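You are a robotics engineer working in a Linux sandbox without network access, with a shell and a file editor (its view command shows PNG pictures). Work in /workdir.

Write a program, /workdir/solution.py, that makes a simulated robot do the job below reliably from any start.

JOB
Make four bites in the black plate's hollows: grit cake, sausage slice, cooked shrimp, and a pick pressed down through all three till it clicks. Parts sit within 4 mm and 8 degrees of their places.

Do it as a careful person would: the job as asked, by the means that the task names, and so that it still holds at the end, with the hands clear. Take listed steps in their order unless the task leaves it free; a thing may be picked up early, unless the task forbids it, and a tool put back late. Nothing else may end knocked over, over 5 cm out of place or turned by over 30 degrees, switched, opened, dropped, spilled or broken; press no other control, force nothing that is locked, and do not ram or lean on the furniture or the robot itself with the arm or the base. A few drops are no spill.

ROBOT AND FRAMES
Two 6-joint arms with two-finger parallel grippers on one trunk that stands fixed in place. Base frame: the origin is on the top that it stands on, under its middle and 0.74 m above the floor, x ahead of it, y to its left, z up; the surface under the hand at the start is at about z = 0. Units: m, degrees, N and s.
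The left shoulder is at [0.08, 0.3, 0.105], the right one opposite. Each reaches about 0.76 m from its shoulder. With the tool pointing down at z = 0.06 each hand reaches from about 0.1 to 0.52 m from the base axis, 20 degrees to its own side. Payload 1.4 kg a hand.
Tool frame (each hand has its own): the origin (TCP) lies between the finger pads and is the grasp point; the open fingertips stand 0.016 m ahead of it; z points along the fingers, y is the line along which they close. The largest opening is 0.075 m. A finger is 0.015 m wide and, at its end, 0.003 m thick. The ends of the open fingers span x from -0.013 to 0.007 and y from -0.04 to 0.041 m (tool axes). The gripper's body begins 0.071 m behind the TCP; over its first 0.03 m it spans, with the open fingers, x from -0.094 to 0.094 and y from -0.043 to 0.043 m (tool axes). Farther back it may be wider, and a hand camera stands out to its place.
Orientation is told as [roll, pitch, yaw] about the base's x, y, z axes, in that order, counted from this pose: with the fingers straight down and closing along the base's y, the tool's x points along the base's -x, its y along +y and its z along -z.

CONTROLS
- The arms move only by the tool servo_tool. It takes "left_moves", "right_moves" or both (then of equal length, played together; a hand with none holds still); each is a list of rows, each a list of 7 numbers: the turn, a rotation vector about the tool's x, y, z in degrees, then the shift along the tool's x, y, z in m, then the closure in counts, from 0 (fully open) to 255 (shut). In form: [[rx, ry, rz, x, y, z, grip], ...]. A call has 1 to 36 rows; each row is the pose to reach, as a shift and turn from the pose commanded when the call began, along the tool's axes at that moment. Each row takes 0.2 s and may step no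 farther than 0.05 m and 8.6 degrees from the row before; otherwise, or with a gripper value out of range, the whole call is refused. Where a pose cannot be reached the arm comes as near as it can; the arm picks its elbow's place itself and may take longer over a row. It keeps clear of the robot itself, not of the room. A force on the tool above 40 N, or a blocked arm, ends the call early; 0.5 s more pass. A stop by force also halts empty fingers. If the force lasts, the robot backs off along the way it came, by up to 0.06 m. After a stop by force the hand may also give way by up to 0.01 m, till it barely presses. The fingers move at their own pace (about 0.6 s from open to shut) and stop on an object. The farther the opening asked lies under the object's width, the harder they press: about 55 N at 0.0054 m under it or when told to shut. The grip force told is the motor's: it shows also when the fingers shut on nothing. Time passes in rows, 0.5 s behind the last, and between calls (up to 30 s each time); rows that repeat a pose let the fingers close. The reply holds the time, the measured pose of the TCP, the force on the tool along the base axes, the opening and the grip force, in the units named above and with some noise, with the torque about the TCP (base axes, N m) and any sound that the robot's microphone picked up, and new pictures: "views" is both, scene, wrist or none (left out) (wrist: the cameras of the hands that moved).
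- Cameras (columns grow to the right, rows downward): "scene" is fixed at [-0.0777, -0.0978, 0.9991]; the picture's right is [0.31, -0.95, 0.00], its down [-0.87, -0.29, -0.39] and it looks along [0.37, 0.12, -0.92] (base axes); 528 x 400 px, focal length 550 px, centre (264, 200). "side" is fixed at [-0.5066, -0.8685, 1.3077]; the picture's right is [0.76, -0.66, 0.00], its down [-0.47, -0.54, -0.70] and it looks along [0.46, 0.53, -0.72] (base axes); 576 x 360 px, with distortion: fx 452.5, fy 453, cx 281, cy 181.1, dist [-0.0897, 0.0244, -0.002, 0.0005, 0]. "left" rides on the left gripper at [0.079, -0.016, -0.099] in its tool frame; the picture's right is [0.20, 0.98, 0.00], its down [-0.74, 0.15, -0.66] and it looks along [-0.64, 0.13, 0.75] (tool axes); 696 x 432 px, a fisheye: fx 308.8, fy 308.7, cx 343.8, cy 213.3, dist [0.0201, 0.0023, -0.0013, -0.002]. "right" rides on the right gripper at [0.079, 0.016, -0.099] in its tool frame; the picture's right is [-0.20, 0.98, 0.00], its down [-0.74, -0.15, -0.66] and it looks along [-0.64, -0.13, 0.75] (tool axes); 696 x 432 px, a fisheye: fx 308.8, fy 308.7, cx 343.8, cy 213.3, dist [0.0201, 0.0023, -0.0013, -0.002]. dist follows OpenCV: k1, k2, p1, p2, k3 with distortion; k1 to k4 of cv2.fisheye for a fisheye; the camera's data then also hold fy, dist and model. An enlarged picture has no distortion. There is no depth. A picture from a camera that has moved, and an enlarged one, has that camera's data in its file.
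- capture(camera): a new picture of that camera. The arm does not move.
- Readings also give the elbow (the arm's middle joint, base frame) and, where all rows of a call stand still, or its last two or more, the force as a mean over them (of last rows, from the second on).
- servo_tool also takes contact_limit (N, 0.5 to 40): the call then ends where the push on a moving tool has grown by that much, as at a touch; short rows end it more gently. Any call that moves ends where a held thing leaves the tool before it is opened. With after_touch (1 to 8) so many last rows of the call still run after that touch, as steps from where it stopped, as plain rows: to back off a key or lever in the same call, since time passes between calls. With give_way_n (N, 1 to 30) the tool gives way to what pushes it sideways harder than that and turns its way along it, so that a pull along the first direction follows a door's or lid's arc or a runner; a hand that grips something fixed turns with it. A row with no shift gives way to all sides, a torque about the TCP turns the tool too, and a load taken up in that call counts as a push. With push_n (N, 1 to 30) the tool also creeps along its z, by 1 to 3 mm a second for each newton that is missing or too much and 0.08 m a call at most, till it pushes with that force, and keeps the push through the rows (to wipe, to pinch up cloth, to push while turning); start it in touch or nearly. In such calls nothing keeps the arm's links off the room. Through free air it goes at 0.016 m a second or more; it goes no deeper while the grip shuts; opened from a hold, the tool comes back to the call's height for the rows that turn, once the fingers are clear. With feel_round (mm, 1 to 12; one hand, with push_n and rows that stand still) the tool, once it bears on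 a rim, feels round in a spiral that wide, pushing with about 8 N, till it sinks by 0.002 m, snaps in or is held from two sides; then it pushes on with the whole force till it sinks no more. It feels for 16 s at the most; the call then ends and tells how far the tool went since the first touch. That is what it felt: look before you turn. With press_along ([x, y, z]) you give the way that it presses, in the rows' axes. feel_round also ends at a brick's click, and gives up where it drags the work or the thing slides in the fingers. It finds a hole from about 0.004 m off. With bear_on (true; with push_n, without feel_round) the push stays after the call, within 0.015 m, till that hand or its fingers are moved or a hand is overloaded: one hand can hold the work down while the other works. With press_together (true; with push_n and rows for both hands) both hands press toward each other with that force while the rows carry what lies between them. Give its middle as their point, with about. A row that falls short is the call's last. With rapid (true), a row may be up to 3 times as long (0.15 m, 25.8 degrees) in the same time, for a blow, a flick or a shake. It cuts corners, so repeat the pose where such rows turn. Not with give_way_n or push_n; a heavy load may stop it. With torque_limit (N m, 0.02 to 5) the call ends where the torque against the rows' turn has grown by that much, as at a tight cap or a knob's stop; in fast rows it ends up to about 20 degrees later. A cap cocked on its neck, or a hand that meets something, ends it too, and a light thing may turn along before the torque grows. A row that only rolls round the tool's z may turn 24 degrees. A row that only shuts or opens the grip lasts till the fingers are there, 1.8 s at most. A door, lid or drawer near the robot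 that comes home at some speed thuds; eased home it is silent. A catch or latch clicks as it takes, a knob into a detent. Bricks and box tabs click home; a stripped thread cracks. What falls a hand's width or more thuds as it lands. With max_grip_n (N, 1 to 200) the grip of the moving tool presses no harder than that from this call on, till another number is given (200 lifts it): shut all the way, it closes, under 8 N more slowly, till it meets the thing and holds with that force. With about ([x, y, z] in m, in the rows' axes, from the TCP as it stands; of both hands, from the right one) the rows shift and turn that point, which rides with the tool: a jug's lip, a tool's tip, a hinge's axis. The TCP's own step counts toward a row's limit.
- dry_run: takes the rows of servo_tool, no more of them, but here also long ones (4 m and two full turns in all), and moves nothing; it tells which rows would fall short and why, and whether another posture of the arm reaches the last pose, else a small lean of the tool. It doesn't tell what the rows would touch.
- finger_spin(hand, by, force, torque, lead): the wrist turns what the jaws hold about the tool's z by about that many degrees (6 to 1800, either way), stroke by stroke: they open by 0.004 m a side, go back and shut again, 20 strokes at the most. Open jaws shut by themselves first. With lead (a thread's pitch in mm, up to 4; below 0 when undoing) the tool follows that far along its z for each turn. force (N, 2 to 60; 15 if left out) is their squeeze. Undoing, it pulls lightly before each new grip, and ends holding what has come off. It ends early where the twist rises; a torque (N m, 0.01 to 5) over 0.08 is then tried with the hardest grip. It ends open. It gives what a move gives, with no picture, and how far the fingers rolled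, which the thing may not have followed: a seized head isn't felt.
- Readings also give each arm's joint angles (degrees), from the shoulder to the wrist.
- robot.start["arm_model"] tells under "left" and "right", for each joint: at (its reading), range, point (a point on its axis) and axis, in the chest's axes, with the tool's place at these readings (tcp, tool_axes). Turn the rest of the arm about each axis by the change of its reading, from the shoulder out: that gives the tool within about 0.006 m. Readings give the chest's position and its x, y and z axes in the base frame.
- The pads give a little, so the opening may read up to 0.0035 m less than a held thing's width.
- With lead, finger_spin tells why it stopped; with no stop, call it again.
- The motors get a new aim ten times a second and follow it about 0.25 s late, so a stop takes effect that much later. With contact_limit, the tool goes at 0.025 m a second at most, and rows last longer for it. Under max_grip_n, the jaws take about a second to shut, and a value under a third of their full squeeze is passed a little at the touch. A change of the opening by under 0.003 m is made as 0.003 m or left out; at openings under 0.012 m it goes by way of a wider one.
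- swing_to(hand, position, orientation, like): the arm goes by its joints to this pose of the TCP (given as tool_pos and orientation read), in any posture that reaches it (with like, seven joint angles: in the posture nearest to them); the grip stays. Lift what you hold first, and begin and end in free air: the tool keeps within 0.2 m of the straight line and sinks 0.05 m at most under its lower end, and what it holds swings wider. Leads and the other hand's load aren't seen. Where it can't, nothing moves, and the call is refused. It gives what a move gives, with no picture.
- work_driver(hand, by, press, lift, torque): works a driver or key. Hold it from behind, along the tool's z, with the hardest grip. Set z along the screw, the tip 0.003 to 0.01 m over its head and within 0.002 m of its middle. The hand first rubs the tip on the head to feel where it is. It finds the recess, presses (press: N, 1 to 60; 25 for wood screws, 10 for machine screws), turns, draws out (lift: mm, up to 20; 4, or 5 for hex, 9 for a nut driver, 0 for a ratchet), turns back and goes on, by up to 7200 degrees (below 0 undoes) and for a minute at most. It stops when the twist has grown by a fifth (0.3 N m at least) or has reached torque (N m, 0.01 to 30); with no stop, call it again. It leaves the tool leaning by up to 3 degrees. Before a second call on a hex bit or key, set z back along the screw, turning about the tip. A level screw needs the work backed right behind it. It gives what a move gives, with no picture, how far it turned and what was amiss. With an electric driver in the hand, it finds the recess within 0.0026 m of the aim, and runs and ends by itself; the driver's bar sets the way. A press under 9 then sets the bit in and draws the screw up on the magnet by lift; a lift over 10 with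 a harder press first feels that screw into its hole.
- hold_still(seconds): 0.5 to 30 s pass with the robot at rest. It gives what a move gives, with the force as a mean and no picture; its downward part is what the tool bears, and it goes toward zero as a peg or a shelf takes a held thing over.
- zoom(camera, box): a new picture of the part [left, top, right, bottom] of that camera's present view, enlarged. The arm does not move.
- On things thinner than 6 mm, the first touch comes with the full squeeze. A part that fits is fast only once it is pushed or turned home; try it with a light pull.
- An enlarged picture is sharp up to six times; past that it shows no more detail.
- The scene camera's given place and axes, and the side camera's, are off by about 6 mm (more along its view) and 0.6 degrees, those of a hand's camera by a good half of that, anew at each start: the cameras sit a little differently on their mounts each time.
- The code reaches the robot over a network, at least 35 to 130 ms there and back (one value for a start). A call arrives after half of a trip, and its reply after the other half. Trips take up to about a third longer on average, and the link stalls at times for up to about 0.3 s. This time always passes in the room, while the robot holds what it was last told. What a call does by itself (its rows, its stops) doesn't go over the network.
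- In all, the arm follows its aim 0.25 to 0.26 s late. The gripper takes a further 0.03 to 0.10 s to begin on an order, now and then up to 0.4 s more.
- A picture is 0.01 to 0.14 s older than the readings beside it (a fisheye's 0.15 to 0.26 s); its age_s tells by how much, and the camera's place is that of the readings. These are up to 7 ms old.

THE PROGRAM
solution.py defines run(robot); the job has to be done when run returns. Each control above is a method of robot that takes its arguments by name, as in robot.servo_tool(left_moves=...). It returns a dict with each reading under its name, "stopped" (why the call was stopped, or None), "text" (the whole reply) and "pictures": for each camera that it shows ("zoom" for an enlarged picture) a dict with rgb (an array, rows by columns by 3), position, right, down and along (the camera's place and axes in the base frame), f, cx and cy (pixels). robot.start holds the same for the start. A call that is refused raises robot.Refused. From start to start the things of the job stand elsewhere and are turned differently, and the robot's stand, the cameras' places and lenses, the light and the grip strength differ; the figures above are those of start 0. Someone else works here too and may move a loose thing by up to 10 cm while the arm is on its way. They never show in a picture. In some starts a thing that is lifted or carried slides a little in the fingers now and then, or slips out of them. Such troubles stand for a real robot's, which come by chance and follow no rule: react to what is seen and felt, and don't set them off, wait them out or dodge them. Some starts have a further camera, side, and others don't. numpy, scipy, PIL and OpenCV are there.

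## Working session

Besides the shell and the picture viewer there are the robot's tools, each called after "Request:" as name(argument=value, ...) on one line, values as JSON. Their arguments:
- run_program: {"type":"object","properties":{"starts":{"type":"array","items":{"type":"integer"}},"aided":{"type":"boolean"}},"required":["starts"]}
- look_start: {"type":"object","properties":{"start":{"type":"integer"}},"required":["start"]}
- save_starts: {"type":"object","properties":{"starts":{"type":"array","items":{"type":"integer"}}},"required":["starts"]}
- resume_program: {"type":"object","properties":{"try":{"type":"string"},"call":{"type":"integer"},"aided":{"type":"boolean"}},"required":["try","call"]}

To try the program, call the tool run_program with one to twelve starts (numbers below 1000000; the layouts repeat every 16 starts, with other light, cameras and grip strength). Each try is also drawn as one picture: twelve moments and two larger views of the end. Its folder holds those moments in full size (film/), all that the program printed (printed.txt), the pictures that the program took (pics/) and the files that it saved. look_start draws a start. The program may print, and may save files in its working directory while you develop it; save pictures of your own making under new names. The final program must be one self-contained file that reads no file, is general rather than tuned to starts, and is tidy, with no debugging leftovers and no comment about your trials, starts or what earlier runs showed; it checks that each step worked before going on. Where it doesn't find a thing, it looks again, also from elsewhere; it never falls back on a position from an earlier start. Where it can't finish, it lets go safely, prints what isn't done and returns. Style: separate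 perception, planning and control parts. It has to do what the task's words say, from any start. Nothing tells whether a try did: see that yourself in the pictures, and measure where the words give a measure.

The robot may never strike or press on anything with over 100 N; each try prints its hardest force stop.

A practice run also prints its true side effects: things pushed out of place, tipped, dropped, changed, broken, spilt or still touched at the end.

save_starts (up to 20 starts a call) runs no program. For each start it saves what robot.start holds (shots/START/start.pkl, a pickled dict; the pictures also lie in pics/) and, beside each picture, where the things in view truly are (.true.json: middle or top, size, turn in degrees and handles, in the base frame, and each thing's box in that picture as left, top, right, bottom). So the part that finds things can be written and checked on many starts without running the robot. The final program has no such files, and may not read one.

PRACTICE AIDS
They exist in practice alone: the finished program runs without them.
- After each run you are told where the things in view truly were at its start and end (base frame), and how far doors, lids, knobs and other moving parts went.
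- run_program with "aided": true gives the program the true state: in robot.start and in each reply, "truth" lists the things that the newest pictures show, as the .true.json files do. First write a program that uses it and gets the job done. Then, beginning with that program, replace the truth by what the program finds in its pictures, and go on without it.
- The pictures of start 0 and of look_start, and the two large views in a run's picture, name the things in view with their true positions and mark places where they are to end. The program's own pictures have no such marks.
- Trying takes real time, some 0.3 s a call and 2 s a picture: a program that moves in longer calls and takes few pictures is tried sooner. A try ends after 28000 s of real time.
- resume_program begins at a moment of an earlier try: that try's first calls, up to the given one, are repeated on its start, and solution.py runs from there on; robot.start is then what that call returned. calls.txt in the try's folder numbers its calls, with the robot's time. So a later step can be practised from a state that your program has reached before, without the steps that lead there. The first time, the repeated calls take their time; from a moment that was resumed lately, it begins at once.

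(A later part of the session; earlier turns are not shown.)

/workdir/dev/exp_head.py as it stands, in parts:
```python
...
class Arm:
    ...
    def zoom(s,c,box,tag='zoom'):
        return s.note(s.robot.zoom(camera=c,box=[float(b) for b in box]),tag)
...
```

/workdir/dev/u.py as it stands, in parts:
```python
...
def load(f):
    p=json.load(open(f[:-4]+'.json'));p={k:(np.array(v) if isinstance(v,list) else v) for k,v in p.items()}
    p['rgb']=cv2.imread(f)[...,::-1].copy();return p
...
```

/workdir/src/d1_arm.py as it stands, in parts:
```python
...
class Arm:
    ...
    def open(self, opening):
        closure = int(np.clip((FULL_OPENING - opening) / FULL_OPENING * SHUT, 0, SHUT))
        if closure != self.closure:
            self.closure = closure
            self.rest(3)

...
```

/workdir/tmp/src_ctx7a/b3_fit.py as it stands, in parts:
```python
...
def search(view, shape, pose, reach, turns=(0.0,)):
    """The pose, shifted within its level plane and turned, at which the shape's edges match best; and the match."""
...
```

```bash
cd /workdir && cat tmp/gripx.py; for r in 007_start0 008_start0 024_start0 025_start0; do echo == $r; cut -c1-200 runs/$r/printed.txt | head -40; done; ls runs/024_start0 runs/025_start0
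```

```text
def _build(self):
    def rows(arm,cl,**o):
        if arm.aim is None: arm.take_aim()
        r=self.robot.servo_tool(**{arm.name+'_moves':[[0,0,0,0,0,0,int(c)] for c in cl]},**o);arm.note(r);arm.closure=int(cl[-1])
        if r['stopped']: arm.aim=None
        return '%.1f/%.1f%s'%(arm.opening*1e3,arm.squeeze,'!' if r['stopped'] else '')
    C=lambda o:(FULL_OPENING-o)/FULL_OPENING*255
    for kind,forces in((CAKE,(14,22,32,200)),(SAUSAGE,(20,30,40,200)),(SHRIMP,(10,20,30,200))):
        for k,F in enumerate(forces):
            for _ in range(8):
                move=choose_move(self.world,self.arms,kind,(0,1,2,3),self.busy)
                if self.sight(move): break
            arm,part=move.arm,move.part;tool=part.pose@move.grip
            for h in(0.005,0): arm.settle(shifted(tool,h*UP),PAD_POINT,0.0015,0.0015)
            print(kind.name,origin(part.pose).round(2),'test',k,F)
            op=C(kind.width+PLAY_TO_TAKE)
            if F: print('  ',[rows(arm,[255],max_grip_n=F) for _ in range(4)]);rows(arm,[op]*2)
            elif k==0:
                for lim in(1.5,2,2,2.5,2.5,3):
                    print('  shut',lim,[rows(arm,[255],max_grip_n=lim) for _ in range(5)]);rows(arm,[op]*2)
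            else:
                for lim in(200,200,7,7):
                    print('  step',lim,[rows(arm,[C(kind.pinch+d) for d in(0.0105,0.007,0.0035,0,0)],max_grip_n=lim)]+[rows(arm,[C(kind.pinch)]) for _ in range(3)]);rows(arm,[op]*2)
            arm.rise(0.05);arm.look();self.world.loose.remove(part);self.world.stands.append(post(part.pose,kind.radius,kind.height))
Job.build=_build
== 007_start0
   look cake [0.249, 0.272, 0.01] -54.0 0 [0.0, 0.02] tcp [0.2485 0.2719 0.0583] F [0.1, 1.7, 2.9] 0.0749 0.0
   down cake [0.249, 0.272, 0.01] -54.0 0 [0.0, 0.02] tcp [0.2494 0.2727 0.0235] F [-0.9, -0.4, 1.6] 0.0749 0.0
  grip 0 0.0449 3.5 11.6
   shut cake [0.249, 0.272, 0.01] -54.0 0 [0.0, 0.02] tcp [0.2486 0.2727 0.0223] F [0.7, -0.7, 2.3] 0.0449 3.5
   lifted cake [0.249, 0.272, 0.078] -54.0 0 [0.068, 0.088] tcp [0.2487 0.272  0.0898] F [-0.6, 0.5, -3.1] 0.0449 2.7
   over cake [0.278, 0.125, 0.087] -74.0 0 [0.077, 0.097] tcp [0.2763 0.1279 0.0996] F [-3.1, 3.6, -2.1] 0.0449 2.9
   hover cake [0.277, 0.128, 0.042] -74.0 0 [0.032, 0.053] tcp [0.2767 0.1311 0.0549] F [-0.9, -0.1, 0.1] 0.0449 3.3
   hover cake [0.278, 0.129, 0.026] -74.0 0 [0.016, 0.036] tcp [0.2772 0.1313 0.0384] F [-1.9, 0.3, -0.1] 0.0449 3.3
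   hover cake [0.279, 0.128, 0.021] -74.0 0 [0.011, 0.032] tcp [0.2776 0.1308 0.0341] F [-2.7, 1.2, -1.2] 0.0449 4.1
   set cake [0.279, 0.128, 0.017] -74.0 0 [0.007, 0.027] tcp [0.2773 0.1304 0.0298] F [0.7, 0.9, 2.5] 0.0449 3.3
  grip 0.074 0.0739 0.0 28.4
   open cake [0.279, 0.128, 0.017] -74.0 0 [0.007, 0.027] tcp [0.2765 0.1307 0.0293] F [-0.4, 0.6, 2.1] 0.0739 0.0
   after cake [0.279, 0.128, 0.017] -74.0 0 [0.007, 0.027] tcp [0.2758 0.1324 0.0879] F [-0.8, 0.1, -3.5] 0.0739 0.0
   look saus [0.378, 0.432, 0.005] -38.0 0 [0.0, 0.01] tcp [0.3787 0.4319 0.0535] F [1.8, 1.3, 0.1] 0.0611 0.0
   down saus [0.377, 0.432, 0.005] -38.0 0 [0.0, 0.01] tcp [0.3774 0.4315 0.0178] F [-1.1, 0.0, 0.6] 0.0611 0.0
  grip 0 0.0383 7.3 45.7
   shut saus [0.374, 0.441, 0.005] -40.0 0 [0.0, 0.01] tcp [0.3773 0.4314 0.0177] F [-1.6, -0.5, 1.1] 0.0383 7.3
   lifted saus [0.375, 0.441, 0.075] -40.0 0 [0.07, 0.08] tcp [0.3771 0.4321 0.088 ] F [-0.1, -1.3, -2.4] 0.0383 7.1
   over saus [0.283, 0.123, 0.087] -90.0 1 [0.082, 0.093] tcp [0.2798 0.1258 0.0997] F [4.4, -2.3, 0.9] 0.0383 7.1
   hover saus [0.278, 0.127, 0.057] -90.0 1 [0.052, 0.063] tcp [0.2759 0.1306 0.0694] F [3.2, -2.7, 1.7] 0.0383 7.6
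   hover saus [0.279, 0.129, 0.04] -90.0 1 [0.035, 0.046] tcp [0.2769 0.1319 0.0527] F [-4.2, 2.2, -0.7] 0.0383 7.3
   hover saus [0.279, 0.128, 0.037] -90.0 1 [0.032, 0.043] tcp [0.2773 0.1312 0.0496] F [0.4, -0.5, -1.4] 0.0383 7.9
   set saus [0.28, 0.128, 0.033] -90.0 1 [0.027, 0.038] tcp [0.2779 0.131  0.045 ] F [-0.3, -0.6, 2.0] 0.0383 7.3
  grip 0.062 0.0624 0.1 62.8
   open saus [0.28, 0.128, 0.032] -90.0 0 [0.027, 0.037] tcp [0.2772 0.1315 0.0439] F [-0.1, 0.4, 1.6] 0.0624 0.1
   after saus [0.28, 0.128, 0.032] -90.0 0 [0.027, 0.037] tcp [0.2757 0.1312 0.089 ] F [-0.9, -0.4, -2.0] 0.0624 0.0
   look shrimp [0.404, 0.115, 0.011] 7.0 0 [0.004, 0.019] tcp [0.4051 0.1146 0.0582] F [-3.8, 0.8, -1.9] 0.0594 0.0
   down shrimp [0.404, 0.115, 0.011] 7.0 0 [0.004, 0.019] tcp [0.4041 0.1149 0.0209] F [-1.8, 0.5, 1.3] 0.0594 0.1
  grip 0 0.0389 3.2 77.3
   shut shrimp [0.403, 0.118, 0.011] 6.0 0 [0.004, 0.019] tcp [0.4042 0.1161 0.0202] F [-0.6, -0.6, 2.4] 0.0389 3.2
   lifted shrimp [0.403, 0.118, 0.077] 6.0 1 [0.069, 0.085] tcp [0.4032 0.1148 0.0861] F [0.2, 1.5, -2.6] 0.0389 3.7
   over shrimp [0.282, 0.13, 0.094] 27.0 0 [0.086, 0.101] tcp [0.2829 0.128  0.1016] F [3.5, -1.0, 0.2] 0.0389 3.1
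   hover shrimp [0.281, 0.128, 0.069] 27.0 0 [0.062, 0.077] tcp [0.2821 0.1272 0.0773] F [0.3, -1.8, 0.9] 0.0389 3.3
   hover shrimp [0.281, 0.129, 0.052] 27.0 0 [0.045, 0.06] tcp [0.2817 0.1283 0.0603] F [1.1, -1.3, 1.6] 0.0389 3.1
   hover shrimp [0.281, 0.13, 0.05] 27.0 0 [0.043, 0.057] tcp [0.2812 0.1278 0.0579] F [2.3, -0.6, 1.9] 0.0389 3.2
   set shrimp [0.28, 0.129, 0.045] 27.0 0 [0.037, 0.052] tcp [0.2798 0.1268 0.0528] F [1.4, 1.3, 2.0] 0.0389 3.4
  grip 0.058 0.0578 0.0 89.9
   open shrimp [0.28, 0.129, 0.044] 27.0 0 [0.037, 0.052] tcp [0.2793 0.1261 0.0518] F [0.5, 1.4, 1.4] 0.0578 0.0
   after shrimp [0.28, 0.129, 0.044] 27.0 0 [0.037, 0.052] tcp [0.2806 0.1281 0.089 ] F [-0.3, 0.2, -2.3] 0.0578 0.2
   look pick [0.245, -0.213, 0.044] -123.0 3 [0.005, 0.083] tcp [ 0.2455 -0.2131  0.1226] F [1.8, 0.2, 1.0] 0.0333 0.0
== 008_start0
dict_keys(['stopped', 'text', 'clock', 'left_tool_pos', 'left_orientation', 'left_ft_force', 'left_mean force', 'left_wrist_torque', 'left_opening', 'left_grasp_force', 'left_joint angles', 'left_elbo
   down pick [0.245, -0.213, 0.044] -123.0 3 [0.005, 0.083] tcp [ 0.245  -0.2126  0.0793] F [0.7, 1.4, 3.2] 0.0333 0.0
  grip 0 0.0125 27.5 108.4
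   shut pick [0.244, -0.212, 0.044] -122.0 1 [0.005, 0.083] tcp [ 0.2447 -0.2119  0.0787] F [-0.1, 0.2, 1.7] 0.0125 27.5
   lifted pick [0.242, -0.215, 0.103] -122.0 1 [0.064, 0.142] tcp [ 0.2444 -0.214   0.1382] F [-2.5, 0.6, -2.2] 0.0125 27.8
   over pick [0.278, 0.122, 0.104] -85.0 1 [0.065, 0.143] tcp [0.278  0.1273 0.1404] F [-3.6, -9.8, -5.1] 0.0125 27.7
   hover pick [0.277, 0.128, 0.093] -84.0 2 [0.054, 0.133] tcp [0.2795 0.1319 0.1302] F [-5.3, -9.6, -5.1] 0.0125 27.3
   hover pick [0.281, 0.126, 0.085] -85.0 2 [0.045, 0.124] tcp [0.2808 0.1315 0.122 ] F [1.8, 2.1, 0.8] 0.0125 28.2
   hover pick [0.28, 0.13, 0.079] -85.0 1 [0.04, 0.119] tcp [0.2808 0.1344 0.1163] F [0.8, 1.1, 0.8] 0.0125 27.4
1 [3.2, 6.63, 2.84]
   in pick [0.279, 0.128, 0.076] -85.0 2 [0.037, 0.115] tcp [0.281  0.1322 0.1134] F [2.4, 5.3, 2.5] 0.0125 27.4
2 [5.38, 10.81, 3.96]
   in pick [0.279, 0.127, 0.07] -84.0 2 [0.03, 0.109] tcp [0.2802 0.1318 0.1071] F [4.2, 9.1, 2.7] 0.0125 27.8
3 [4.39, 8.97, 3.11]
   in pick [0.278, 0.128, 0.067] -85.0 2 [0.028, 0.106] tcp [0.2792 0.1321 0.1045] F [3.5, 7.8, 2.4] 0.0125 27.8
4 [3.75, 7.92, 3.18]
   in pick [0.279, 0.128, 0.066] -84.0 2 [0.027, 0.105] tcp [0.2809 0.1314 0.1031] F [2.5, 7.2, 2.6] 0.0125 27.9
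5 [3.06, 6.07, 2.77]
   in pick [0.279, 0.128, 0.064] -84.0 2 [0.025, 0.104] tcp [0.2788 0.133  0.1017] F [2.2, 5.2, 1.7] 0.0125 27.3
6 [2.79, 6.07, 2.14]
   in pick [0.279, 0.128, 0.061] -84.0 2 [0.021, 0.1] tcp [0.2811 0.1316 0.0982] F [2.8, 5.9, 1.4] 0.0125 27.4
7 [3.16, 6.51, 2.41]
   in pick [0.279, 0.128, 0.058] -84.0 2 [0.019, 0.097] tcp [0.2788 0.1332 0.0953] F [2.5, 5.9, 1.2] 0.0125 27.6
8 [2.3, 6.34, 1.98]
   in pick [0.28, 0.128, 0.054] -84.0 2 [0.014, 0.093] tcp [0.2814 0.1317 0.0907] F [2.9, 5.7, 1.6] 0.0125 28.0
9 [2.24, 3.76, 0.96]
   in pick [0.28, 0.129, 0.051] -83.0 1 [0.012, 0.091] tcp [0.2786 0.1334 0.0889] F [3.6, 3.9, 2.2] 0.0125 27.4
10 [4.0, 9.44, 4.4]
   in pick [0.28, 0.129, 0.051] -83.0 1 [0.012, 0.09] tcp [0.2809 0.1324 0.0885] F [2.1, 6.2, 3.2] 0.0125 27.1
11 [1.56, 1.82, 2.43]
   in pick [0.28, 0.129, 0.051] -83.0 0 [0.012, 0.09] tcp [0.2786 0.1329 0.0883] F [1.1, -0.2, 1.9] 0.0125 27.3
12 [-0.47, 1.03, 5.03]
   in pick [0.28, 0.129, 0.051] -82.0 1 [0.012, 0.09] tcp [0.2812 0.133  0.0875] F [-2.4, -2.9, 1.7] 0.0125 27.5
13 [2.19, 4.5, 6.66]
   in pick [0.28, 0.13, 0.051] -81.0 2 [0.012, 0.09] tcp [0.2799 0.135  0.0874] F [0.7, 3.6, 5.9] 0.0125 27.4
14 [0.43, 1.93, 6.1]
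   in pick [0.281, 0.132, 0.05] -77.0 6 [0.011, 0.09] tcp [0.2837 0.1378 0.0862] F [0.1, 0.7, 5.3] 0.0125 27.0
15 [2.27, 3.84, 7.85]
   in pick [0.282, 0.132, 0.05] -76.0 7 [0.01, 0.09] tcp [0.2822 0.1395 0.086 ] F [1.9, 3.5, 6.5] 0.0125 26.6
16 [1.6, 4.91, 8.16]
== 024_start0
Setback: the plate was not seen often enough in one place.
grit cake [0.26 0.27 0.  ] test 0 0
  shut 1.5 ['47.9/4.1', '47.5/2.1', '47.5/2.3', '47.5/2.2', '47.5/2.3']
  shut 2 ['47.9/6.1', '47.2/2.6', '47.2/2.0', '47.2/3.0', '47.2/2.3']
  shut 2 ['47.9/7.9', '46.9/3.0', '46.9/3.4', '46.9/3.5', '46.9/2.6']
  shut 2.5 ['48.2/10.9', '46.5/3.1', '46.5/2.9', '46.5/3.5', '46.5/2.9']
  shut 2.5 ['47.5/4.6', '47.2/2.8', '47.2/2.3', '47.2/2.8', '47.2/2.0']
  shut 3 ['47.2/4.1', '46.9/2.7', '46.9/2.9', '46.9/2.3', '46.9/2.7']
grit cake [ 0.12  0.07 -0.  ] test 1 0
  !! 165 231.5 servo_tool [] stopped in row 5 (left hand): the held thing left the tool; the commanded pose is now the measured one
  step 200 ['44.2/4.7!', '44.2/3.9', '44.2/4.4', '44.2/4.0']
  !! 171 237.5 servo_tool [] stopped in row 5 (left hand): the held thing left the tool; the commanded pose is now the measured one
  step 200 ['43.6/4.8!', '46.5/7.3', '45.5/2.9', '45.5/3.1']
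  !! 178 245.4 servo_tool [] stopped in row 1 (left hand): the held thing left the tool; the commanded pose is now the measured one
  !! 181 248.2 servo_tool [] stopped in row 1 (left hand): the held thing left the tool; the commanded pose is now the measured one
  step 7 ['45.2/11.3', '45.5/0.1!', '45.5/3.0', '45.5/2.1!']
  !! 184 252.3 servo_tool [] stopped in row 5 (left hand): the held thing left the tool; the commanded pose is now the measured one
  step 7 ['42.6/4.2!', '45.5/3.0', '45.5/1.5', '45.5/2.0']
grit cake [ 0.01  0.15 -0.  ] test 2 8
   ['45.9/13.0', '40.6/9.8', '40.9/10.2', '40.9/10.0']
  !! 203 279.6 servo_tool ["left hand out of reach, approached as far as the arm can: row 3 (row 3: the arm would meet the robot's body; short by 0.008 m and 2.0 degrees)"] None
Setback: the left arm stopped: out of reach.
grit cake [0.26 0.27 0.  ] test 0 0
  shut 1.5 ['48.2/1.2', '48.2/1.5', '47.9/1.5', '48.2/1.9', '48.2/1.3']
  shut 2 ['47.5/2.1', '47.5/2.5', '47.5/2.0', '47.5/1.8', '47.5/1.9']
  shut 2 ['47.9/1.9', '47.9/1.7', '47.9/2.0', '47.9/1.1', '47.9/1.6']
  shut 2.5 ['47.2/0.7', '43.9/4.3', '43.9/4.2', '43.9/4.2', '43.9/4.2']
  shut 2.5 ['47.2/1.7', '47.2/2.0', '47.2/1.3', '47.2/2.2', '47.2/1.9']
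  shut 3 ['45.9/11.1', '44.2/3.3', '44.2/3.7', '44.2/3.6', '44.2/3.9']
grit cake [ 0.12  0.07 -0.  ] test 1 0
  !! 275 358.0 servo_tool [] stopped in row 5 (left hand): the held thing left the tool; the commanded pose is now the measured one
  step 200 ['44.6/2.9!', '44.6/2.7', '44.6/3.5', '44.9/3.6']
  !! 281 364.1 servo_tool [] stopped in row 5 (left hand): the held thing left the tool; the commanded pose is now the measured one
  step 200 ['44.9/2.9!', '44.9/3.7', '44.9/3.2', '44.9/3.6']
  step 7 ['44.9/3.2', '44.6/2.6', '44.9/3.8', '44.9/2.5']
  step 7 ['45.5/3.1', '45.9/3.3', '45.5/2.7', '45.5/3.2']
grit cake [ 0.01  0.15 -0.  ] test 2 8
   ['43.9/4.3', '40.6/10.2', '40.6/9.5', '40.6/10.3']
grit cake [0.22 0.39 0.  ] test 3 14
   ['45.2/11.8', '41.3/8.5', '41.3/8.8', '41.3/8.2']
== 025_start0
Setback: a grit cake is no longer where it was seen.
grit cake [ 0.12  0.07 -0.  ] test 0 14
   ['45.5/5.2', '41.6/9.2', '41.3/8.8', '41.3/8.5']
grit cake [0.32 0.25 0.  ] test 1 22
   ['44.6/8.6', '39.3/15.2', '35.6/17.7', '33.3/18.8']
grit cake [ 0.22  0.39 -0.  ] test 2 32
   ['38.9/18.2', '33.0/17.2', '28.1/26.9', '24.4/27.6']
  !! 150 231.1 servo_tool ["left hand out of reach, approached as far as the arm can: row 3 (row 3: the arm would meet the robot's body; short by 0.004 m and 6.0 degrees)"] None
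Setback: the left arm stopped: out of reach.
grit cake [ 0.12  0.07 -0.  ] test 0 14
   ['45.5/4.7', '41.6/8.9', '40.3/11.0', '40.3/10.7']
  !! 245 371.3 servo_tool ["left hand out of reach, approached as far as the arm can: row 7 (row 7: the arm would meet the robot's body; short by 0.0 m and 7.0 degrees)"] None
Setback: the left arm stopped: out of reach.
grit cake [ 0.12  0.07 -0.  ] test 0 14
   ['45.2/9.3', '41.6/9.5', '41.6/8.7', '41.6/9.3']
  !! 335 507.1 servo_tool ["left hand out of reach, approached as far as the arm can: row 33 (row 33: the arm would meet the robot's body; short by 0.012 m and 3.0 degrees)"] None
Setback: the left arm stopped: out of reach.
grit cake [ 0.12  0.07 -0.  ] test 0 14
   ['41.6/8.6', '41.6/8.8', '41.6/8.4', '41.6/9.0']
grit cake [ 0.01  0.15 -0.  ] test 1 22
   ['39.6/13.3', '36.0/16.2', '34.0/20.3', '32.3/17.5']
Traceback (most recent call last):
  File "solution.py", line 1675, in run
    try: _run(r)
         ~~~~^^^
  File "solution.py", line 1582, in run
    job.work()
    ~~~~~~~~^^
  File "solution.py", line 1567, in work
    self.build()
    ~~~~~~~~~~^^
  File "solution.py", line 1691, in _build
    if self.sight(move): break
       ~~~~~~~~~~^^^^^^
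  File "solution.py", line 1409, in sight
    arm, part, kind = move.arm, move.part, move.part.kind
                      ^^^^^^^^
AttributeError: 'NoneType' object has no attribute 'arm'
calls 438 clock 658.9 real 562 cpu 145
runs/024_start0:
calls.txt
clutter228.png
clutter25.png
clutter62.png
film
film.png
log.pkl
pics
printed.txt
solution.py
trace.txt

runs/025_start0:
calls.txt
clutter105.png
clutter174.png
clutter25.png
clutter270.png
clutter359.png
film
film.png
log.pkl
pics
printed.txt
solution.py
trace.txt
```

```bash
cd /workdir && cat > tmp/slides.py <<'EOF'
import sys,re,glob,pickle
for pat in sys.argv[1:]:
  for run in sorted(glob.glob(f'/workdir/runs/{pat}*')):
    try: L={e['n']:e.get('opening') for e in pickle.load(open(run+'/log.pkl','rb')) if e['tag']=='held'}
    except Exception: L={}
    takes=0;out=[];shut=None
    for l in open(run+'/trace.txt'):
        if ' shut ' in l: takes+=1;shut=float(l.split()[3])
        m=re.search(r'held (\w+) d\(tool\) \[(.*?)\]',l)
        if m:
            d=list(map(float,m[2].split()));n=int(l.split()[0]);o=L.get(n) or 0
            if max(map(abs,d[:3]))>2.5 or max(map(abs,d[3:]))>5 or abs(o-shut)>0.001: out.append('   '+l.strip()[:150]+' open %.4f/%.4f'%(o,shut))
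        if 'left the tool' in l or 'NOWAY' in l: out.append('   '+l.strip()[:110])
    print(run.split('/')[-1],'takes',takes);print('\n'.join(out[:12]))
EOF
python tmp/slides.py 032; grep -v "aim-read\|angles\|BARRED\|cand 1.00\|cand 0.99" runs/032_start5/trace.txt | awk '$1>=384 && $1<=398' | cut -c1-170
```

```text
032_start10 takes 12
   215 325 SETBACK the left arm stopped: stopped in row 4 (left hand): the held thing left the tool; the commande
   387 562 SETBACK the left arm stopped: stopped in row 3 (left hand): the held thing left the tool; the commande
032_start11 takes 10
   251 357   held pick d(tool) [2.8 -0.1 -1.1 0.2 2.9 -0.1] sup 0.91 tilt 2.7 grip 37.3 vs true [-1.7 -1.7 0.6] tilt 3 open 0.0127/0.0127
   304 440   held saus d(tool) [0.3 0.2 1.0 -0.0 0.0 0.0] sup 0.87 tilt 0.4 grip 4.8 vs true [0.2 -0.0 -1.1] tilt 1 open 0.0382/0.0393
   323 472 NOWAY the right arm would meet the robot's body
   327 474 NOWAY the right arm would meet the robot's body
   331 476 NOWAY the right arm would meet the robot's body
   335 479 NOWAY the right arm would meet the robot's body
   339 482 NOWAY the right arm would meet the robot's body
   343 485 NOWAY the right arm would meet the robot's body
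   347 488 NOWAY the right arm would meet the robot's body
   351 491 NOWAY the right arm would meet the robot's body
   355 493 NOWAY the right arm would meet the robot's body
   359 496 NOWAY the right arm would meet the robot's body
032_start13 takes 18
   255 394   held pick d(tool) [2.9 0.8 -0.5 -0.8 2.7 0.2] sup 0.90 tilt 2.7 grip 33.4 vs true [-0.3 -0.4 0.7] tilt 3 open 0.0125/0.0125
   346 525   held shri d(tool) [0.4 -0.5 -0.8 4.1 -0.1 14.8] sup 0.65 tilt 0.6 grip 3.8 vs true [0.1 -0.1 1.9] tilt 0 yaw -15 open 0.0386/0.0386
   346 525 NOWAY the shrimp cannot be left as it is held
   349 527   held shri d(tool) [-0.6 0.8 0.9 -3.9 0.6 -15.0] sup 0.61 tilt 1.3 grip 3.8 vs true [-0.0 0.9 0.5] tilt 1 yaw 0 open 0.0386/0.0386
   397 612 NOWAY the sausage slice of bite 2 has moved
032_start14 takes 16
   452 722   held pick d(tool) [3.4 0.4 -1.1 -0.3 3.3 0.1] sup 0.91 tilt 3.3 grip 36.0 vs true [112.0 57.9 47.8] tilt 0 open 0.0128/0.0128
032_start15 takes 19
   720 728 NOWAY the left arm would meet the robot's body
   724 730 NOWAY the left arm would meet the robot's body
   728 733 NOWAY the left arm would meet the robot's body
   732 736 NOWAY the left arm would meet the robot's body
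   736 738 NOWAY the left arm would meet the robot's body
   740 740 NOWAY the left arm would meet the robot's body
   744 743 NOWAY the left arm would meet the robot's body
032_start2 takes 17
   299 394   held pick d(tool) [3.4 -0.0 -1.6 -0.2 3.5 0.1] sup 0.91 tilt 3.6 grip 36.2 vs true [-1.2 -1.3 1.3] tilt 4 open 0.0128/0.0128
   539 759   held pick d(tool) [3.1 0.5 -0.4 -0.5 2.8 0.2] sup 0.91 tilt 2.2 grip 38.0 vs true [0.6 -1.2 1.7] tilt 2 open 0.0126/0.0126
032_start3 takes 3

032_start5 takes 9
   179 231   held grit d(tool) [0.2 -0.1 7.3 0.0 -0.0 0.0] sup 0.76 tilt 0.3 grip 6.4 vs true [-2.6 -1.3 2.5] tilt 2 open 0.0374/0.0452
   179 231 NOWAY the grit cake sits askew in the fingers
   182 237   held grit d(tool) [0.2 -0.2 7.3 -0.0 -0.0 0.0] sup 0.85 tilt 0.3 grip 6.7 vs true [-0.2 1.0 1.9] tilt 2 open 0.0374/0.0452
   264 349 SETBACK the right arm stopped: stopped in row 7 (right hand): the held thing left the tool; the comman
   366 487 NOWAY the grit cake cannot be left as it is held
   395 543 SETBACK the left arm stopped: stopped in row 7 (left hand): the held thing left the tool; the commande
032_start6 takes 17

032_start7 takes 17
   221 335 NOWAY the pick did not go home
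   408 640   held pick d(tool) [3.4 0.6 -0.4 -0.1 3.1 0.0] sup 0.91 tilt 3.1 grip 33.9 vs true [-1.4 -0.9 -0.2] tilt 3 open 0.0126/0.0126
   461 732   held pick d(tool) [2.4 -0.8 -2.8 0.4 3.3 -0.4] sup 0.91 tilt 3.5 grip 33.4 vs true [-2.5 0.2 1.1] tilt 3 open 0.0128/0.0128
032_start8 takes 17
   271 326   held pick d(tool) [2.9 -0.9 -0.4 0.7 2.6 -0.3] sup 0.91 tilt 2.6 grip 36.0 vs true [-0.9 -2.1 -0.1] tilt 2 open 0.0127/0.0127
   406 542   held shri d(tool) [2.0 -0.0 3.0 0.6 0.1 3.3] sup 0.62 tilt 0.5 grip 2.1 vs true [-1.1 16.2 -1.2] tilt 0 yaw -2 open 0.0391/0.0391
032_start9 takes 18
   459 739   held pick d(tool) [2.7 -1.3 -0.9 0.7 2.7 -0.3] sup 0.91 tilt 2.9 grip 34.7 vs true [-1.2 -4.8 0.1] tilt 3 open 0.0126/0.0126
   513 823   held pick d(tool) [-3.0 0.5 -0.4 -0.7 -2.0 0.3] sup 0.91 tilt 2.1 grip 35.9 vs true [-0.2 -2.5 1.0] tilt 2 open 0.0126/0.0126
387 527   measure grit [0.473 0.532 -0.001] d [0.4 0.3 -0.4 -0.0] sup 0.88 cand 0.00 vs true [0.8 3.6 -0.6] tilt 0
390 532   settle [-0.4 -1.0 -0.8 0.7 0.5 -0.2] calls 2
392 536   settle [-0.9 -0.2 -0.9 0.5 0.4 -0.2] calls 2
394 540   shut 0.0468 2.1 N
395 543 SETBACK the left arm stopped: stopped in row 7 (left hand): the held thing left the tool; the commanded pose is now the measured one
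395 543   get clear holding grit cake opening 0.0199 tool [0.472 0.527 0.067]
```

```bash
cd /workdir && cat > tmp/slide_exp.py <<'EOF'
import numpy as np
MODE='shut'
def run(robot):
    s=robot.start;arm='left'
    o=s[arm+'_opening'];print('start',o,s[arm+'_grasp_force'])
    c=255
    def go(rows,**k):
        r=robot.servo_tool(**{arm+'_moves':[[0,0,0,*map(float,x),c] for x in rows]},**k)
        print('%.1f'%r['clock'],np.round(r[arm+'_tool_pos'],3),'open %.4f grip %.1f'%(r[arm+'_opening'],r[arm+'_grasp_force']),r['stopped'],r.get('heard'))
        return r
    if MODE!='shut':
        c=int(round((0.075-o)/0.075*255))
        go([[0,0,0]],**({'max_grip_n':200} if MODE=='free' else {}))
    go([[0,0,-0.045*k/6] for k in range(1,7)]+[[0,0,-0.045]])
    for i in range(14):
        d=0.02*(1 if i%4<2 else -1)
        go([[0,d*k,0] for k in (1,2,3)])
    r=robot.zoom(camera=arm,box=[194,4,494,304])
EOF
cp tmp/slide_exp.py solution.py
```

```text
(no output)
```

Request:
resume_program(try="runs/032_start5", call=174, aided=true)

```text
start 5: the program ran to its end; ended at 241 s after 16 calls; force stops 0; side effects: bite cake3 is still touched; picture: runs/033_start5/film.png
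truly, at the start (base frame, m): long stoneware plate middle [0.312, 0.075, 0.006], turned -94.0 degrees; grit cake middle [0.478, 0.521, 0.01], turned 174.0 degrees; sausage slice middle [0.158, 0.228, 0.005], turned -21.0 degrees; cooked shrimp middle [0.438, 0.217, 0.011], turned -80.0 degrees; grit cake middle [0.301, 0.412, 0.01], turned 65.0 degrees; sausage slice middle [0.486, 0.404, 0.005], turned 121.0 degrees; cooked shrimp middle [0.438, 0.14, 0.011], turned 10.0 degrees; grit cake middle [0.398, 0.388, 0.01], turned -44.0 degrees; sausage slice middle [0.202, -0.014, 0.005], turned 130.0 degrees; cooked shrimp middle [0.437, 0.063, 0.011], turned 125.0 degrees; grit cake middle [0.192, 0.356, 0.01], turned 161.0 degrees; sausage slice middle [0.543, -0.212, 0.005], turned -157.0 degrees; cooked shrimp middle [0.436, -0.016, 0.011], turned -160.0 degrees; bamboo pick middle [0.331, -0.147, 0.044], turned -106.0 degrees; bamboo pick middle [0.375, -0.16, 0.044], turned -106.0 degrees; bamboo pick middle [0.419, -0.173, 0.044], turned -106.0 degrees
truly, at the end (base frame, m): long stoneware plate middle [0.312, 0.075, 0.006], turned -94.0 degrees; grit cake middle [0.478, 0.521, 0.01], turned 174.0 degrees; sausage slice middle [0.158, 0.228, 0.005], turned -21.0 degrees; cooked shrimp middle [0.438, 0.217, 0.011], turned -80.0 degrees; grit cake middle [0.309, 0.037, 0.017], turned 5.0 degrees; sausage slice middle [0.486, 0.404, 0.005], turned 121.0 degrees; cooked shrimp middle [0.438, 0.14, 0.011], turned 10.0 degrees; grit cake middle [0.305, -0.042, 0.017], turned -139.0 degrees; sausage slice middle [0.202, -0.014, 0.005], turned 130.0 degrees; cooked shrimp middle [0.437, 0.063, 0.011], turned 125.0 degrees; grit cake middle [0.135, 0.37, 0.05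], turned 164.0 degrees; sausage slice middle [0.543, -0.212, 0.005], turned -157.0 degrees; cooked shrimp middle [0.436, -0.016, 0.011], turned -160.0 degrees; bamboo pick middle [0.331, -0.147, 0.044], turned -106.0 degrees; bamboo pick middle [0.375, -0.16, 0.044], turned -106.0 degrees; bamboo pick middle [0.419, -0.173, 0.044], turned -106.0 degrees
start 0.0452 2.7
224.1 [0.191 0.363 0.062] open 0.0452 grip 3.5 None None
225.3 [0.134 0.372 0.066] open 0.0452 grip 2.6 None None
226.1 [0.134 0.372 0.066] open 0.0452 grip 2.4 None None
227.4 [0.184 0.363 0.062] open 0.0452 grip 3.0 None None
228.6 [0.245 0.36  0.065] open 0.0452 grip 3.6 None None
229.9 [0.196 0.368 0.065] open 0.0452 grip 3.3 None None
231.1 [0.137 0.37  0.067] open 0.0452 grip 3.8 None None
232.4 [0.186 0.363 0.065] open 0.0449 grip 2.5 None None
233.6 [0.244 0.363 0.064] open 0.0449 grip 2.7 None None
234.8 [0.197 0.368 0.064] open 0.0449 grip 2.4 None None
236.1 [0.135 0.371 0.068] open 0.0449 grip 2.9 None None
237.3 [0.186 0.363 0.064] open 0.0449 grip 2.5 None None
238.6 [0.245 0.362 0.064] open 0.0449 grip 2.3 None None
239.8 [0.196 0.367 0.067] open 0.0449 grip 3.0 None None
241.1 [0.135 0.372 0.067] open 0.0449 grip 2.5 None None
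```

```bash
cd /workdir && cat > tmp/slide_exp.py <<'EOF'
import numpy as np
MODE='shut'
def run(robot):
    s=robot.start;arm='left'
    o=s[arm+'_opening'];print('start',o,s[arm+'_grasp_force'])
    c=255;last=[None]
    def go(rows,**k):
        r=robot.servo_tool(**{arm+'_moves':[[*map(float,x),c] for x in rows]},**k)
        t=robot.zoom(camera=arm,box=[294,104,394,204])['truth'];p=np.array(r[arm+'_tool_pos'])
        T=min((x for x in t if 'cake' in x['name']),key=lambda x:np.linalg.norm(np.array(x['centre'])-p))
        now=np.array([(p[2]-T['centre'][2])*1e3,r[arm+'_opening']*1e4])
        if last[0] is None or abs(now-last[0]).max()>2 or r['stopped']:
            print('%.1f'%r['clock'],'open %.4f grip %.1f'%(r[arm+'_opening'],r[arm+'_grasp_force']),'below %.1f'%now[0],'tilt',T['tilt'],r['stopped'],r.get('heard'));last[0]=now
        return r
    if MODE!='shut':
        c=int(round((0.075-o)/0.075*255))
        go([[0]*6],**({'max_grip_n':200} if MODE=='free' else {}))
    go([[0,0,0,0,0,-0.045*k/6] for k in range(1,7)]+[[0,0,0,0,0,-0.045]])
    for i in range(24):
        d=(1 if i%4 in(0,3) else -1)
        r=go([[0,0,6.5*d*k,0,0.005*d*k,0] for k in range(1,13)])
        if r['stopped']: break
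    print('end',r['clock'])
EOF
cp tmp/slide_exp.py solution.py
```

```text
(no output)
```

Request:
resume_program(try="runs/032_start5", call=174, aided=true)

```text
start 5: the program ran to its end; ended at 281 s after 50 calls; force stops 0; side effects: bite cake3 is still touched; picture: runs/034_start5/film.png
truly, at the start (base frame, m): long stoneware plate middle [0.312, 0.075, 0.006], turned -94.0 degrees; grit cake middle [0.478, 0.521, 0.01], turned 174.0 degrees; sausage slice middle [0.158, 0.228, 0.005], turned -21.0 degrees; cooked shrimp middle [0.438, 0.217, 0.011], turned -80.0 degrees; grit cake middle [0.301, 0.412, 0.01], turned 65.0 degrees; sausage slice middle [0.486, 0.404, 0.005], turned 121.0 degrees; cooked shrimp middle [0.438, 0.14, 0.011], turned 10.0 degrees; grit cake middle [0.398, 0.388, 0.01], turned -44.0 degrees; sausage slice middle [0.202, -0.014, 0.005], turned 130.0 degrees; cooked shrimp middle [0.437, 0.063, 0.011], turned 125.0 degrees; grit cake middle [0.192, 0.356, 0.01], turned 161.0 degrees; sausage slice middle [0.543, -0.212, 0.005], turned -157.0 degrees; cooked shrimp middle [0.436, -0.016, 0.011], turned -160.0 degrees; bamboo pick middle [0.331, -0.147, 0.044], turned -106.0 degrees; bamboo pick middle [0.375, -0.16, 0.044], turned -106.0 degrees; bamboo pick middle [0.419, -0.173, 0.044], turned -106.0 degrees
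truly, at the end (base frame, m): long stoneware plate middle [0.312, 0.075, 0.006], turned -94.0 degrees; grit cake middle [0.478, 0.521, 0.01], turned 174.0 degrees; sausage slice middle [0.158, 0.228, 0.005], turned -21.0 degrees; cooked shrimp middle [0.438, 0.217, 0.011], turned -80.0 degrees; grit cake middle [0.309, 0.037, 0.017], turned 5.0 degrees; sausage slice middle [0.486, 0.404, 0.005], turned 121.0 degrees; cooked shrimp middle [0.438, 0.14, 0.011], turned 10.0 degrees; grit cake middle [0.305, -0.042, 0.017], turned -139.0 degrees; sausage slice middle [0.202, -0.014, 0.005], turned 130.0 degrees; cooked shrimp middle [0.437, 0.063, 0.011], turned 125.0 degrees; grit cake middle [-0.03, 0.244, 0.072], turned -4.0 degrees; sausage slice middle [0.543, -0.212, 0.005], turned -157.0 degrees; cooked shrimp middle [0.436, -0.016, 0.011], turned -160.0 degrees; bamboo pick middle [0.331, -0.147, 0.044], turned -106.0 degrees; bamboo pick middle [0.375, -0.16, 0.044], turned -106.0 degrees; bamboo pick middle [0.419, -0.173, 0.044], turned -106.0 degrees
start 0.0452 2.7
224.1 open 0.0452 grip 3.5 below 13.9 tilt 0 None None
246.8 open 0.0449 grip 2.4 below 14.3 tilt 10 None None
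249.8 open 0.0452 grip 3.2 below 15.1 tilt 2 None None
255.6 open 0.0449 grip 2.9 below 14.8 tilt 15 None None
258.6 open 0.0452 grip 3.1 below 16.7 tilt 8 None None
264.4 open 0.0449 grip 2.7 below 15.0 tilt 18 None None
267.4 open 0.0452 grip 2.8 below 17.3 tilt 13 None None
272.9 open 0.0449 grip 2.1 below 15.7 tilt 20 None None
275.5 open 0.0452 grip 2.7 below 18.0 tilt 17 None None
280.3 open 0.0441 grip 3.5 below 19.0 tilt 20 None None
end 280.3
```

```bash
cd /workdir && cat > tmp/slide_exp.py <<'EOF'
import numpy as np
def run(robot):
    s=robot.start;arm='left'
    o=s[arm+'_opening'];print('start',o,s[arm+'_grasp_force'])
    C=lambda o:int(round((0.075-o)/0.075*255))
    def go(zs,c,**k):
        r=robot.servo_tool(**{arm+'_moves':[[0,0,0,0,0,float(z),c] for z in zs]},**k)
        go.o=r[arm+'_opening']
        return '%.1f/%.1f%s'%(go.o*1e3,r[arm+'_grasp_force'],'!' if r['stopped'] else '')
    for F in (3.0,2.0):
      for less,lim in ((0,F),(0.001,F),(0.002,F),(0.003,F),(0,200),(0.001,200)):
        go([0,0,0],C(0.066));a=[go([0]*6,255,max_grip_n=F),go([0],255)]
        c=C(go.o-less)
        a+=['|',go([0],c,max_grip_n=lim),go([0],c),go([-0.002,-0.004,-0.004],c),go([0.002,0.004,0.004],c),go([0],c)]
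        print(F,less,lim,*a)
    go([0,0,0],C(0.066));robot.zoom(camera=arm,box=[194,4,494,304])
EOF
cp tmp/slide_exp.py solution.py
```

```text
(no output)
```

Request:
resume_program(try="runs/032_start5", call=174)

```text
start 5: the program ran to its end; ended at 348 s after 98 calls; force stops 0; side effects: none; picture: runs/035_start5/film.png
truly, at the start (base frame, m): long stoneware plate middle [0.312, 0.075, 0.006], turned -94.0 degrees; grit cake middle [0.478, 0.521, 0.01], turned 174.0 degrees; sausage slice middle [0.158, 0.228, 0.005], turned -21.0 degrees; cooked shrimp middle [0.438, 0.217, 0.011], turned -80.0 degrees; grit cake middle [0.301, 0.412, 0.01], turned 65.0 degrees; sausage slice middle [0.486, 0.404, 0.005], turned 121.0 degrees; cooked shrimp middle [0.438, 0.14, 0.011], turned 10.0 degrees; grit cake middle [0.398, 0.388, 0.01], turned -44.0 degrees; sausage slice middle [0.202, -0.014, 0.005], turned 130.0 degrees; cooked shrimp middle [0.437, 0.063, 0.011], turned 125.0 degrees; grit cake middle [0.192, 0.356, 0.01], turned 161.0 degrees; sausage slice middle [0.543, -0.212, 0.005], turned -157.0 degrees; cooked shrimp middle [0.436, -0.016, 0.011], turned -160.0 degrees; bamboo pick middle [0.331, -0.147, 0.044], turned -106.0 degrees; bamboo pick middle [0.375, -0.16, 0.044], turned -106.0 degrees; bamboo pick middle [0.419, -0.173, 0.044], turned -106.0 degrees
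truly, at the end (base frame, m): long stoneware plate middle [0.312, 0.075, 0.006], turned -94.0 degrees; grit cake middle [0.478, 0.521, 0.01], turned 174.0 degrees; sausage slice middle [0.158, 0.228, 0.005], turned -21.0 degrees; cooked shrimp middle [0.438, 0.217, 0.011], turned -80.0 degrees; grit cake middle [0.309, 0.037, 0.017], turned 5.0 degrees; sausage slice middle [0.486, 0.404, 0.005], turned 121.0 degrees; cooked shrimp middle [0.438, 0.14, 0.011], turned 10.0 degrees; grit cake middle [0.305, -0.042, 0.017], turned -139.0 degrees; sausage slice middle [0.202, -0.014, 0.005], turned 130.0 degrees; cooked shrimp middle [0.437, 0.063, 0.011], turned 125.0 degrees; grit cake middle [0.19, 0.356, 0.01], turned 164.0 degrees; sausage slice middle [0.543, -0.212, 0.005], turned -157.0 degrees; cooked shrimp middle [0.436, -0.016, 0.011], turned -160.0 degrees; bamboo pick middle [0.331, -0.147, 0.044], turned -106.0 degrees; bamboo pick middle [0.375, -0.16, 0.044], turned -106.0 degrees; bamboo pick middle [0.419, -0.173, 0.044], turned -106.0 degrees
start 0.0452 2.7
3.0 0 3.0 44.1/3.3 44.1/2.9 | 44.1/3.5 44.1/3.8 44.1/3.8 44.1/3.3 44.1/3.7
3.0 0.001 3.0 44.5/2.9 44.5/3.0 | 44.5/3.2 44.5/3.1 44.5/3.4 44.5/2.9 44.5/3.1
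3.0 0.002 3.0 44.5/3.0 44.1/3.1 | 44.1/3.5 44.1/3.6 44.1/3.2 44.1/3.5 44.1/3.1
3.0 0.003 3.0 44.1/3.8 44.1/4.0 | 44.1/3.8 44.1/3.4 44.1/3.4 44.1/3.7 44.1/3.5
3.0 0 200 44.9/3.0 44.9/3.0 | 44.9/3.1 44.9/2.7 44.9/2.8 44.9/3.1 44.9/2.6
3.0 0.001 200 44.1/3.5 44.1/2.9 | 44.1/3.8 44.1/3.7 44.1/3.8 44.1/4.0 44.1/3.4
2.0 0 2.0 44.5/2.4 44.5/3.7 | 44.5/3.3 44.5/3.8 44.5/3.7 44.5/3.1 44.5/3.1
2.0 0.001 2.0 48.0/1.7 48.0/1.9 | 47.6/1.7 48.0/2.3 48.0/1.6 47.6/1.6 48.0/2.3
2.0 0.002 2.0 46.0/1.9 46.0/1.2 | 46.0/2.2 46.0/1.5 46.0/2.0 46.0/2.6 46.0/2.8
2.0 0.003 2.0 50.3/1.5 49.9/1.2 | 50.3/1.9 50.3/1.9 50.3/1.5 50.3/2.0 50.3/2.4
2.0 0 200 47.6/2.1 47.6/2.4 | 47.6/2.5 47.6/1.9 47.6/1.1 47.6/1.9 47.6/1.9
2.0 0.001 200 49.9/2.2 49.9/1.3 | 49.5/2.1! 49.1/1.4 49.1/1.2 49.1/1.3 49.1/1.8
```

```bash
cd /workdir && cat > tmp/slide_exp.py <<'EOF'
import numpy as np
def run(robot):
    s=robot.start;arm='right'
    o=s[arm+'_opening'];print('start',o,s[arm+'_grasp_force'],s[arm+'_orientation'])
    c=255
    def go(rows,**k):
        r=robot.servo_tool(**{arm+'_moves':[[0,0,0,*map(float,x),c] for x in rows]},**k)
        t=robot.zoom(camera=arm,box=[294,104,394,204])['truth'];p=np.array(r[arm+'_tool_pos'])
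        T=min((x for x in t if 'cake' in x['name']),key=lambda x:np.linalg.norm(np.array(x['centre'])-p))
        print('%.1f'%r['clock'],p,'open %.4f grip %.1f'%(r[arm+'_opening'],r[arm+'_grasp_force']),T['centre'],'tilt',T['tilt'],r['stopped'],r.get('heard'))
        return r
    from scipy.spatial.transform import Rotation as R
    A=R.from_euler('xyz',s[arm+'_orientation'],degrees=True).as_matrix()@np.diag([-1,1,-1]);up=A[2]
    go([[0,0,0]])
    for i in range(8):
        if go([up*0.0075])['stopped']: break
    go([[0,0,0]])
EOF
cp tmp/slide_exp.py solution.py; grep "measure grit \[0.47" runs/032_start5/trace.txt | cut -c1-140
```

```text
15 13   measure grit [0.474 0.533 0.000] d [3.1 0.6 0.0 0.0] sup 0.92 cand 0.99 vs true [-0.4 3.6 0.0] tilt 0
215 275   measure grit [0.474 0.533 0.000] d [3.0 0.6 0.0 0.0] sup 0.92 cand 0.99 vs true [-0.3 3.5 0.0] tilt 0
279 358   measure grit [0.474 0.533 0.000] d [3.1 0.6 0.0 0.0] sup 0.91 cand 0.99 vs true [-0.4 3.6 0.0] tilt 0
352 462   measure grit [0.473 0.531 -0.001] d [-0.5 -1.7 -0.7 -0.0] sup 0.88 cand 0.91 vs true [1.3 3.2 -0.7] tilt 0
383 521   measure grit [0.473 0.532 -0.000] d [0.0 0.3 0.5 0.0] sup 0.85 cand 0.00 vs true [1.1 3.2 -0.2] tilt 0
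387 527   measure grit [0.473 0.532 -0.001] d [0.4 0.3 -0.4 -0.0] sup 0.88 cand 0.00 vs true [0.8 3.6 -0.6] tilt 0
410 550   measure grit [0.473 0.532 -0.000] d [3.9 0.8 -0.1 0.0] sup 0.93 cand 0.99 vs true [-0.1 3.9 -0.1] tilt 0
482 651   measure grit [0.473 0.531 -0.001] d [0.2 -0.8 -0.5 0.0] sup 0.89 cand 0.93 vs true [0.7 4.1 -0.5] tilt 0
```

Request:
resume_program(try="runs/032_start5", call=263, aided=true)

```text
start 5: the program ran to its end; ended at 355 s after 20 calls; force stops 0; side effects: bite cake3 is still touched; picture: runs/036_start5/film.png
truly, at the start (base frame, m): long stoneware plate middle [0.312, 0.075, 0.006], turned -94.0 degrees; grit cake middle [0.478, 0.521, 0.01], turned 174.0 degrees; sausage slice middle [0.158, 0.228, 0.005], turned -21.0 degrees; cooked shrimp middle [0.438, 0.217, 0.011], turned -80.0 degrees; grit cake middle [0.301, 0.412, 0.01], turned 65.0 degrees; sausage slice middle [0.486, 0.404, 0.005], turned 121.0 degrees; cooked shrimp middle [0.438, 0.14, 0.011], turned 10.0 degrees; grit cake middle [0.398, 0.388, 0.01], turned -44.0 degrees; sausage slice middle [0.202, -0.014, 0.005], turned 130.0 degrees; cooked shrimp middle [0.437, 0.063, 0.011], turned 125.0 degrees; grit cake middle [0.192, 0.356, 0.01], turned 161.0 degrees; sausage slice middle [0.543, -0.212, 0.005], turned -157.0 degrees; cooked shrimp middle [0.436, -0.016, 0.011], turned -160.0 degrees; bamboo pick middle [0.331, -0.147, 0.044], turned -106.0 degrees; bamboo pick middle [0.375, -0.16, 0.044], turned -106.0 degrees; bamboo pick middle [0.419, -0.173, 0.044], turned -106.0 degrees
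truly, at the end (base frame, m): long stoneware plate middle [0.312, 0.075, 0.006], turned -94.0 degrees; grit cake middle [0.478, 0.521, 0.01], turned 174.0 degrees; sausage slice middle [0.158, 0.228, 0.005], turned -21.0 degrees; cooked shrimp middle [0.438, 0.217, 0.011], turned -80.0 degrees; grit cake middle [0.309, 0.037, 0.017], turned 5.0 degrees; sausage slice middle [0.486, 0.404, 0.005], turned 121.0 degrees; cooked shrimp middle [0.438, 0.14, 0.011], turned 10.0 degrees; grit cake middle [0.305, -0.042, 0.017], turned -139.0 degrees; sausage slice middle [0.202, -0.014, 0.005], turned 130.0 degrees; cooked shrimp middle [0.437, 0.063, 0.011], turned 125.0 degrees; grit cake middle [0.316, 0.113, 0.074], turned -89.0 degrees; sausage slice middle [0.543, -0.212, 0.005], turned -157.0 degrees; cooked shrimp middle [0.436, -0.016, 0.011], turned -160.0 degrees; bamboo pick middle [0.375, -0.16, 0.044], turned -106.0 degrees; bamboo pick middle [0.419, -0.173, 0.044], turned -106.0 degrees; bamboo pick middle [0.463, -0.186, 0.044], turned -106.0 degrees
start 0.0452 3.2 [0.9, -15.5, 51.8]
346.0 [0.3102 0.1125 0.0365] open 0.0452 grip 4.0 [0.316, 0.113, 0.017] tilt 0 None None
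346.9 [0.3097 0.1112 0.0399] open 0.0452 grip 3.5 [0.315, 0.112, 0.02] tilt 0 None None
348.0 [0.31   0.1115 0.0483] open 0.0452 grip 3.9 [0.315, 0.112, 0.028] tilt 0 None None
349.0 [0.3097 0.1104 0.054 ] open 0.0452 grip 3.3 [0.315, 0.112, 0.034] tilt 0 None None
349.9 [0.3106 0.1122 0.0655] open 0.0452 grip 3.5 [0.316, 0.113, 0.046] tilt 0 None None
350.9 [0.3107 0.111  0.0714] open 0.0452 grip 3.1 [0.316, 0.113, 0.052] tilt 0 None None
351.9 [0.3108 0.1117 0.0782] open 0.0452 grip 3.4 [0.316, 0.113, 0.059] tilt 0 None None
352.9 [0.3105 0.1107 0.0866] open 0.0452 grip 3.0 [0.316, 0.113, 0.068] tilt 0 None None
353.9 [0.3104 0.1108 0.0931] open 0.0452 grip 2.8 [0.316, 0.113, 0.074] tilt 0 None None
354.9 [0.3104 0.1109 0.0932] open 0.0452 grip 3.3 [0.316, 0.113, 0.074] tilt 0 None None
```

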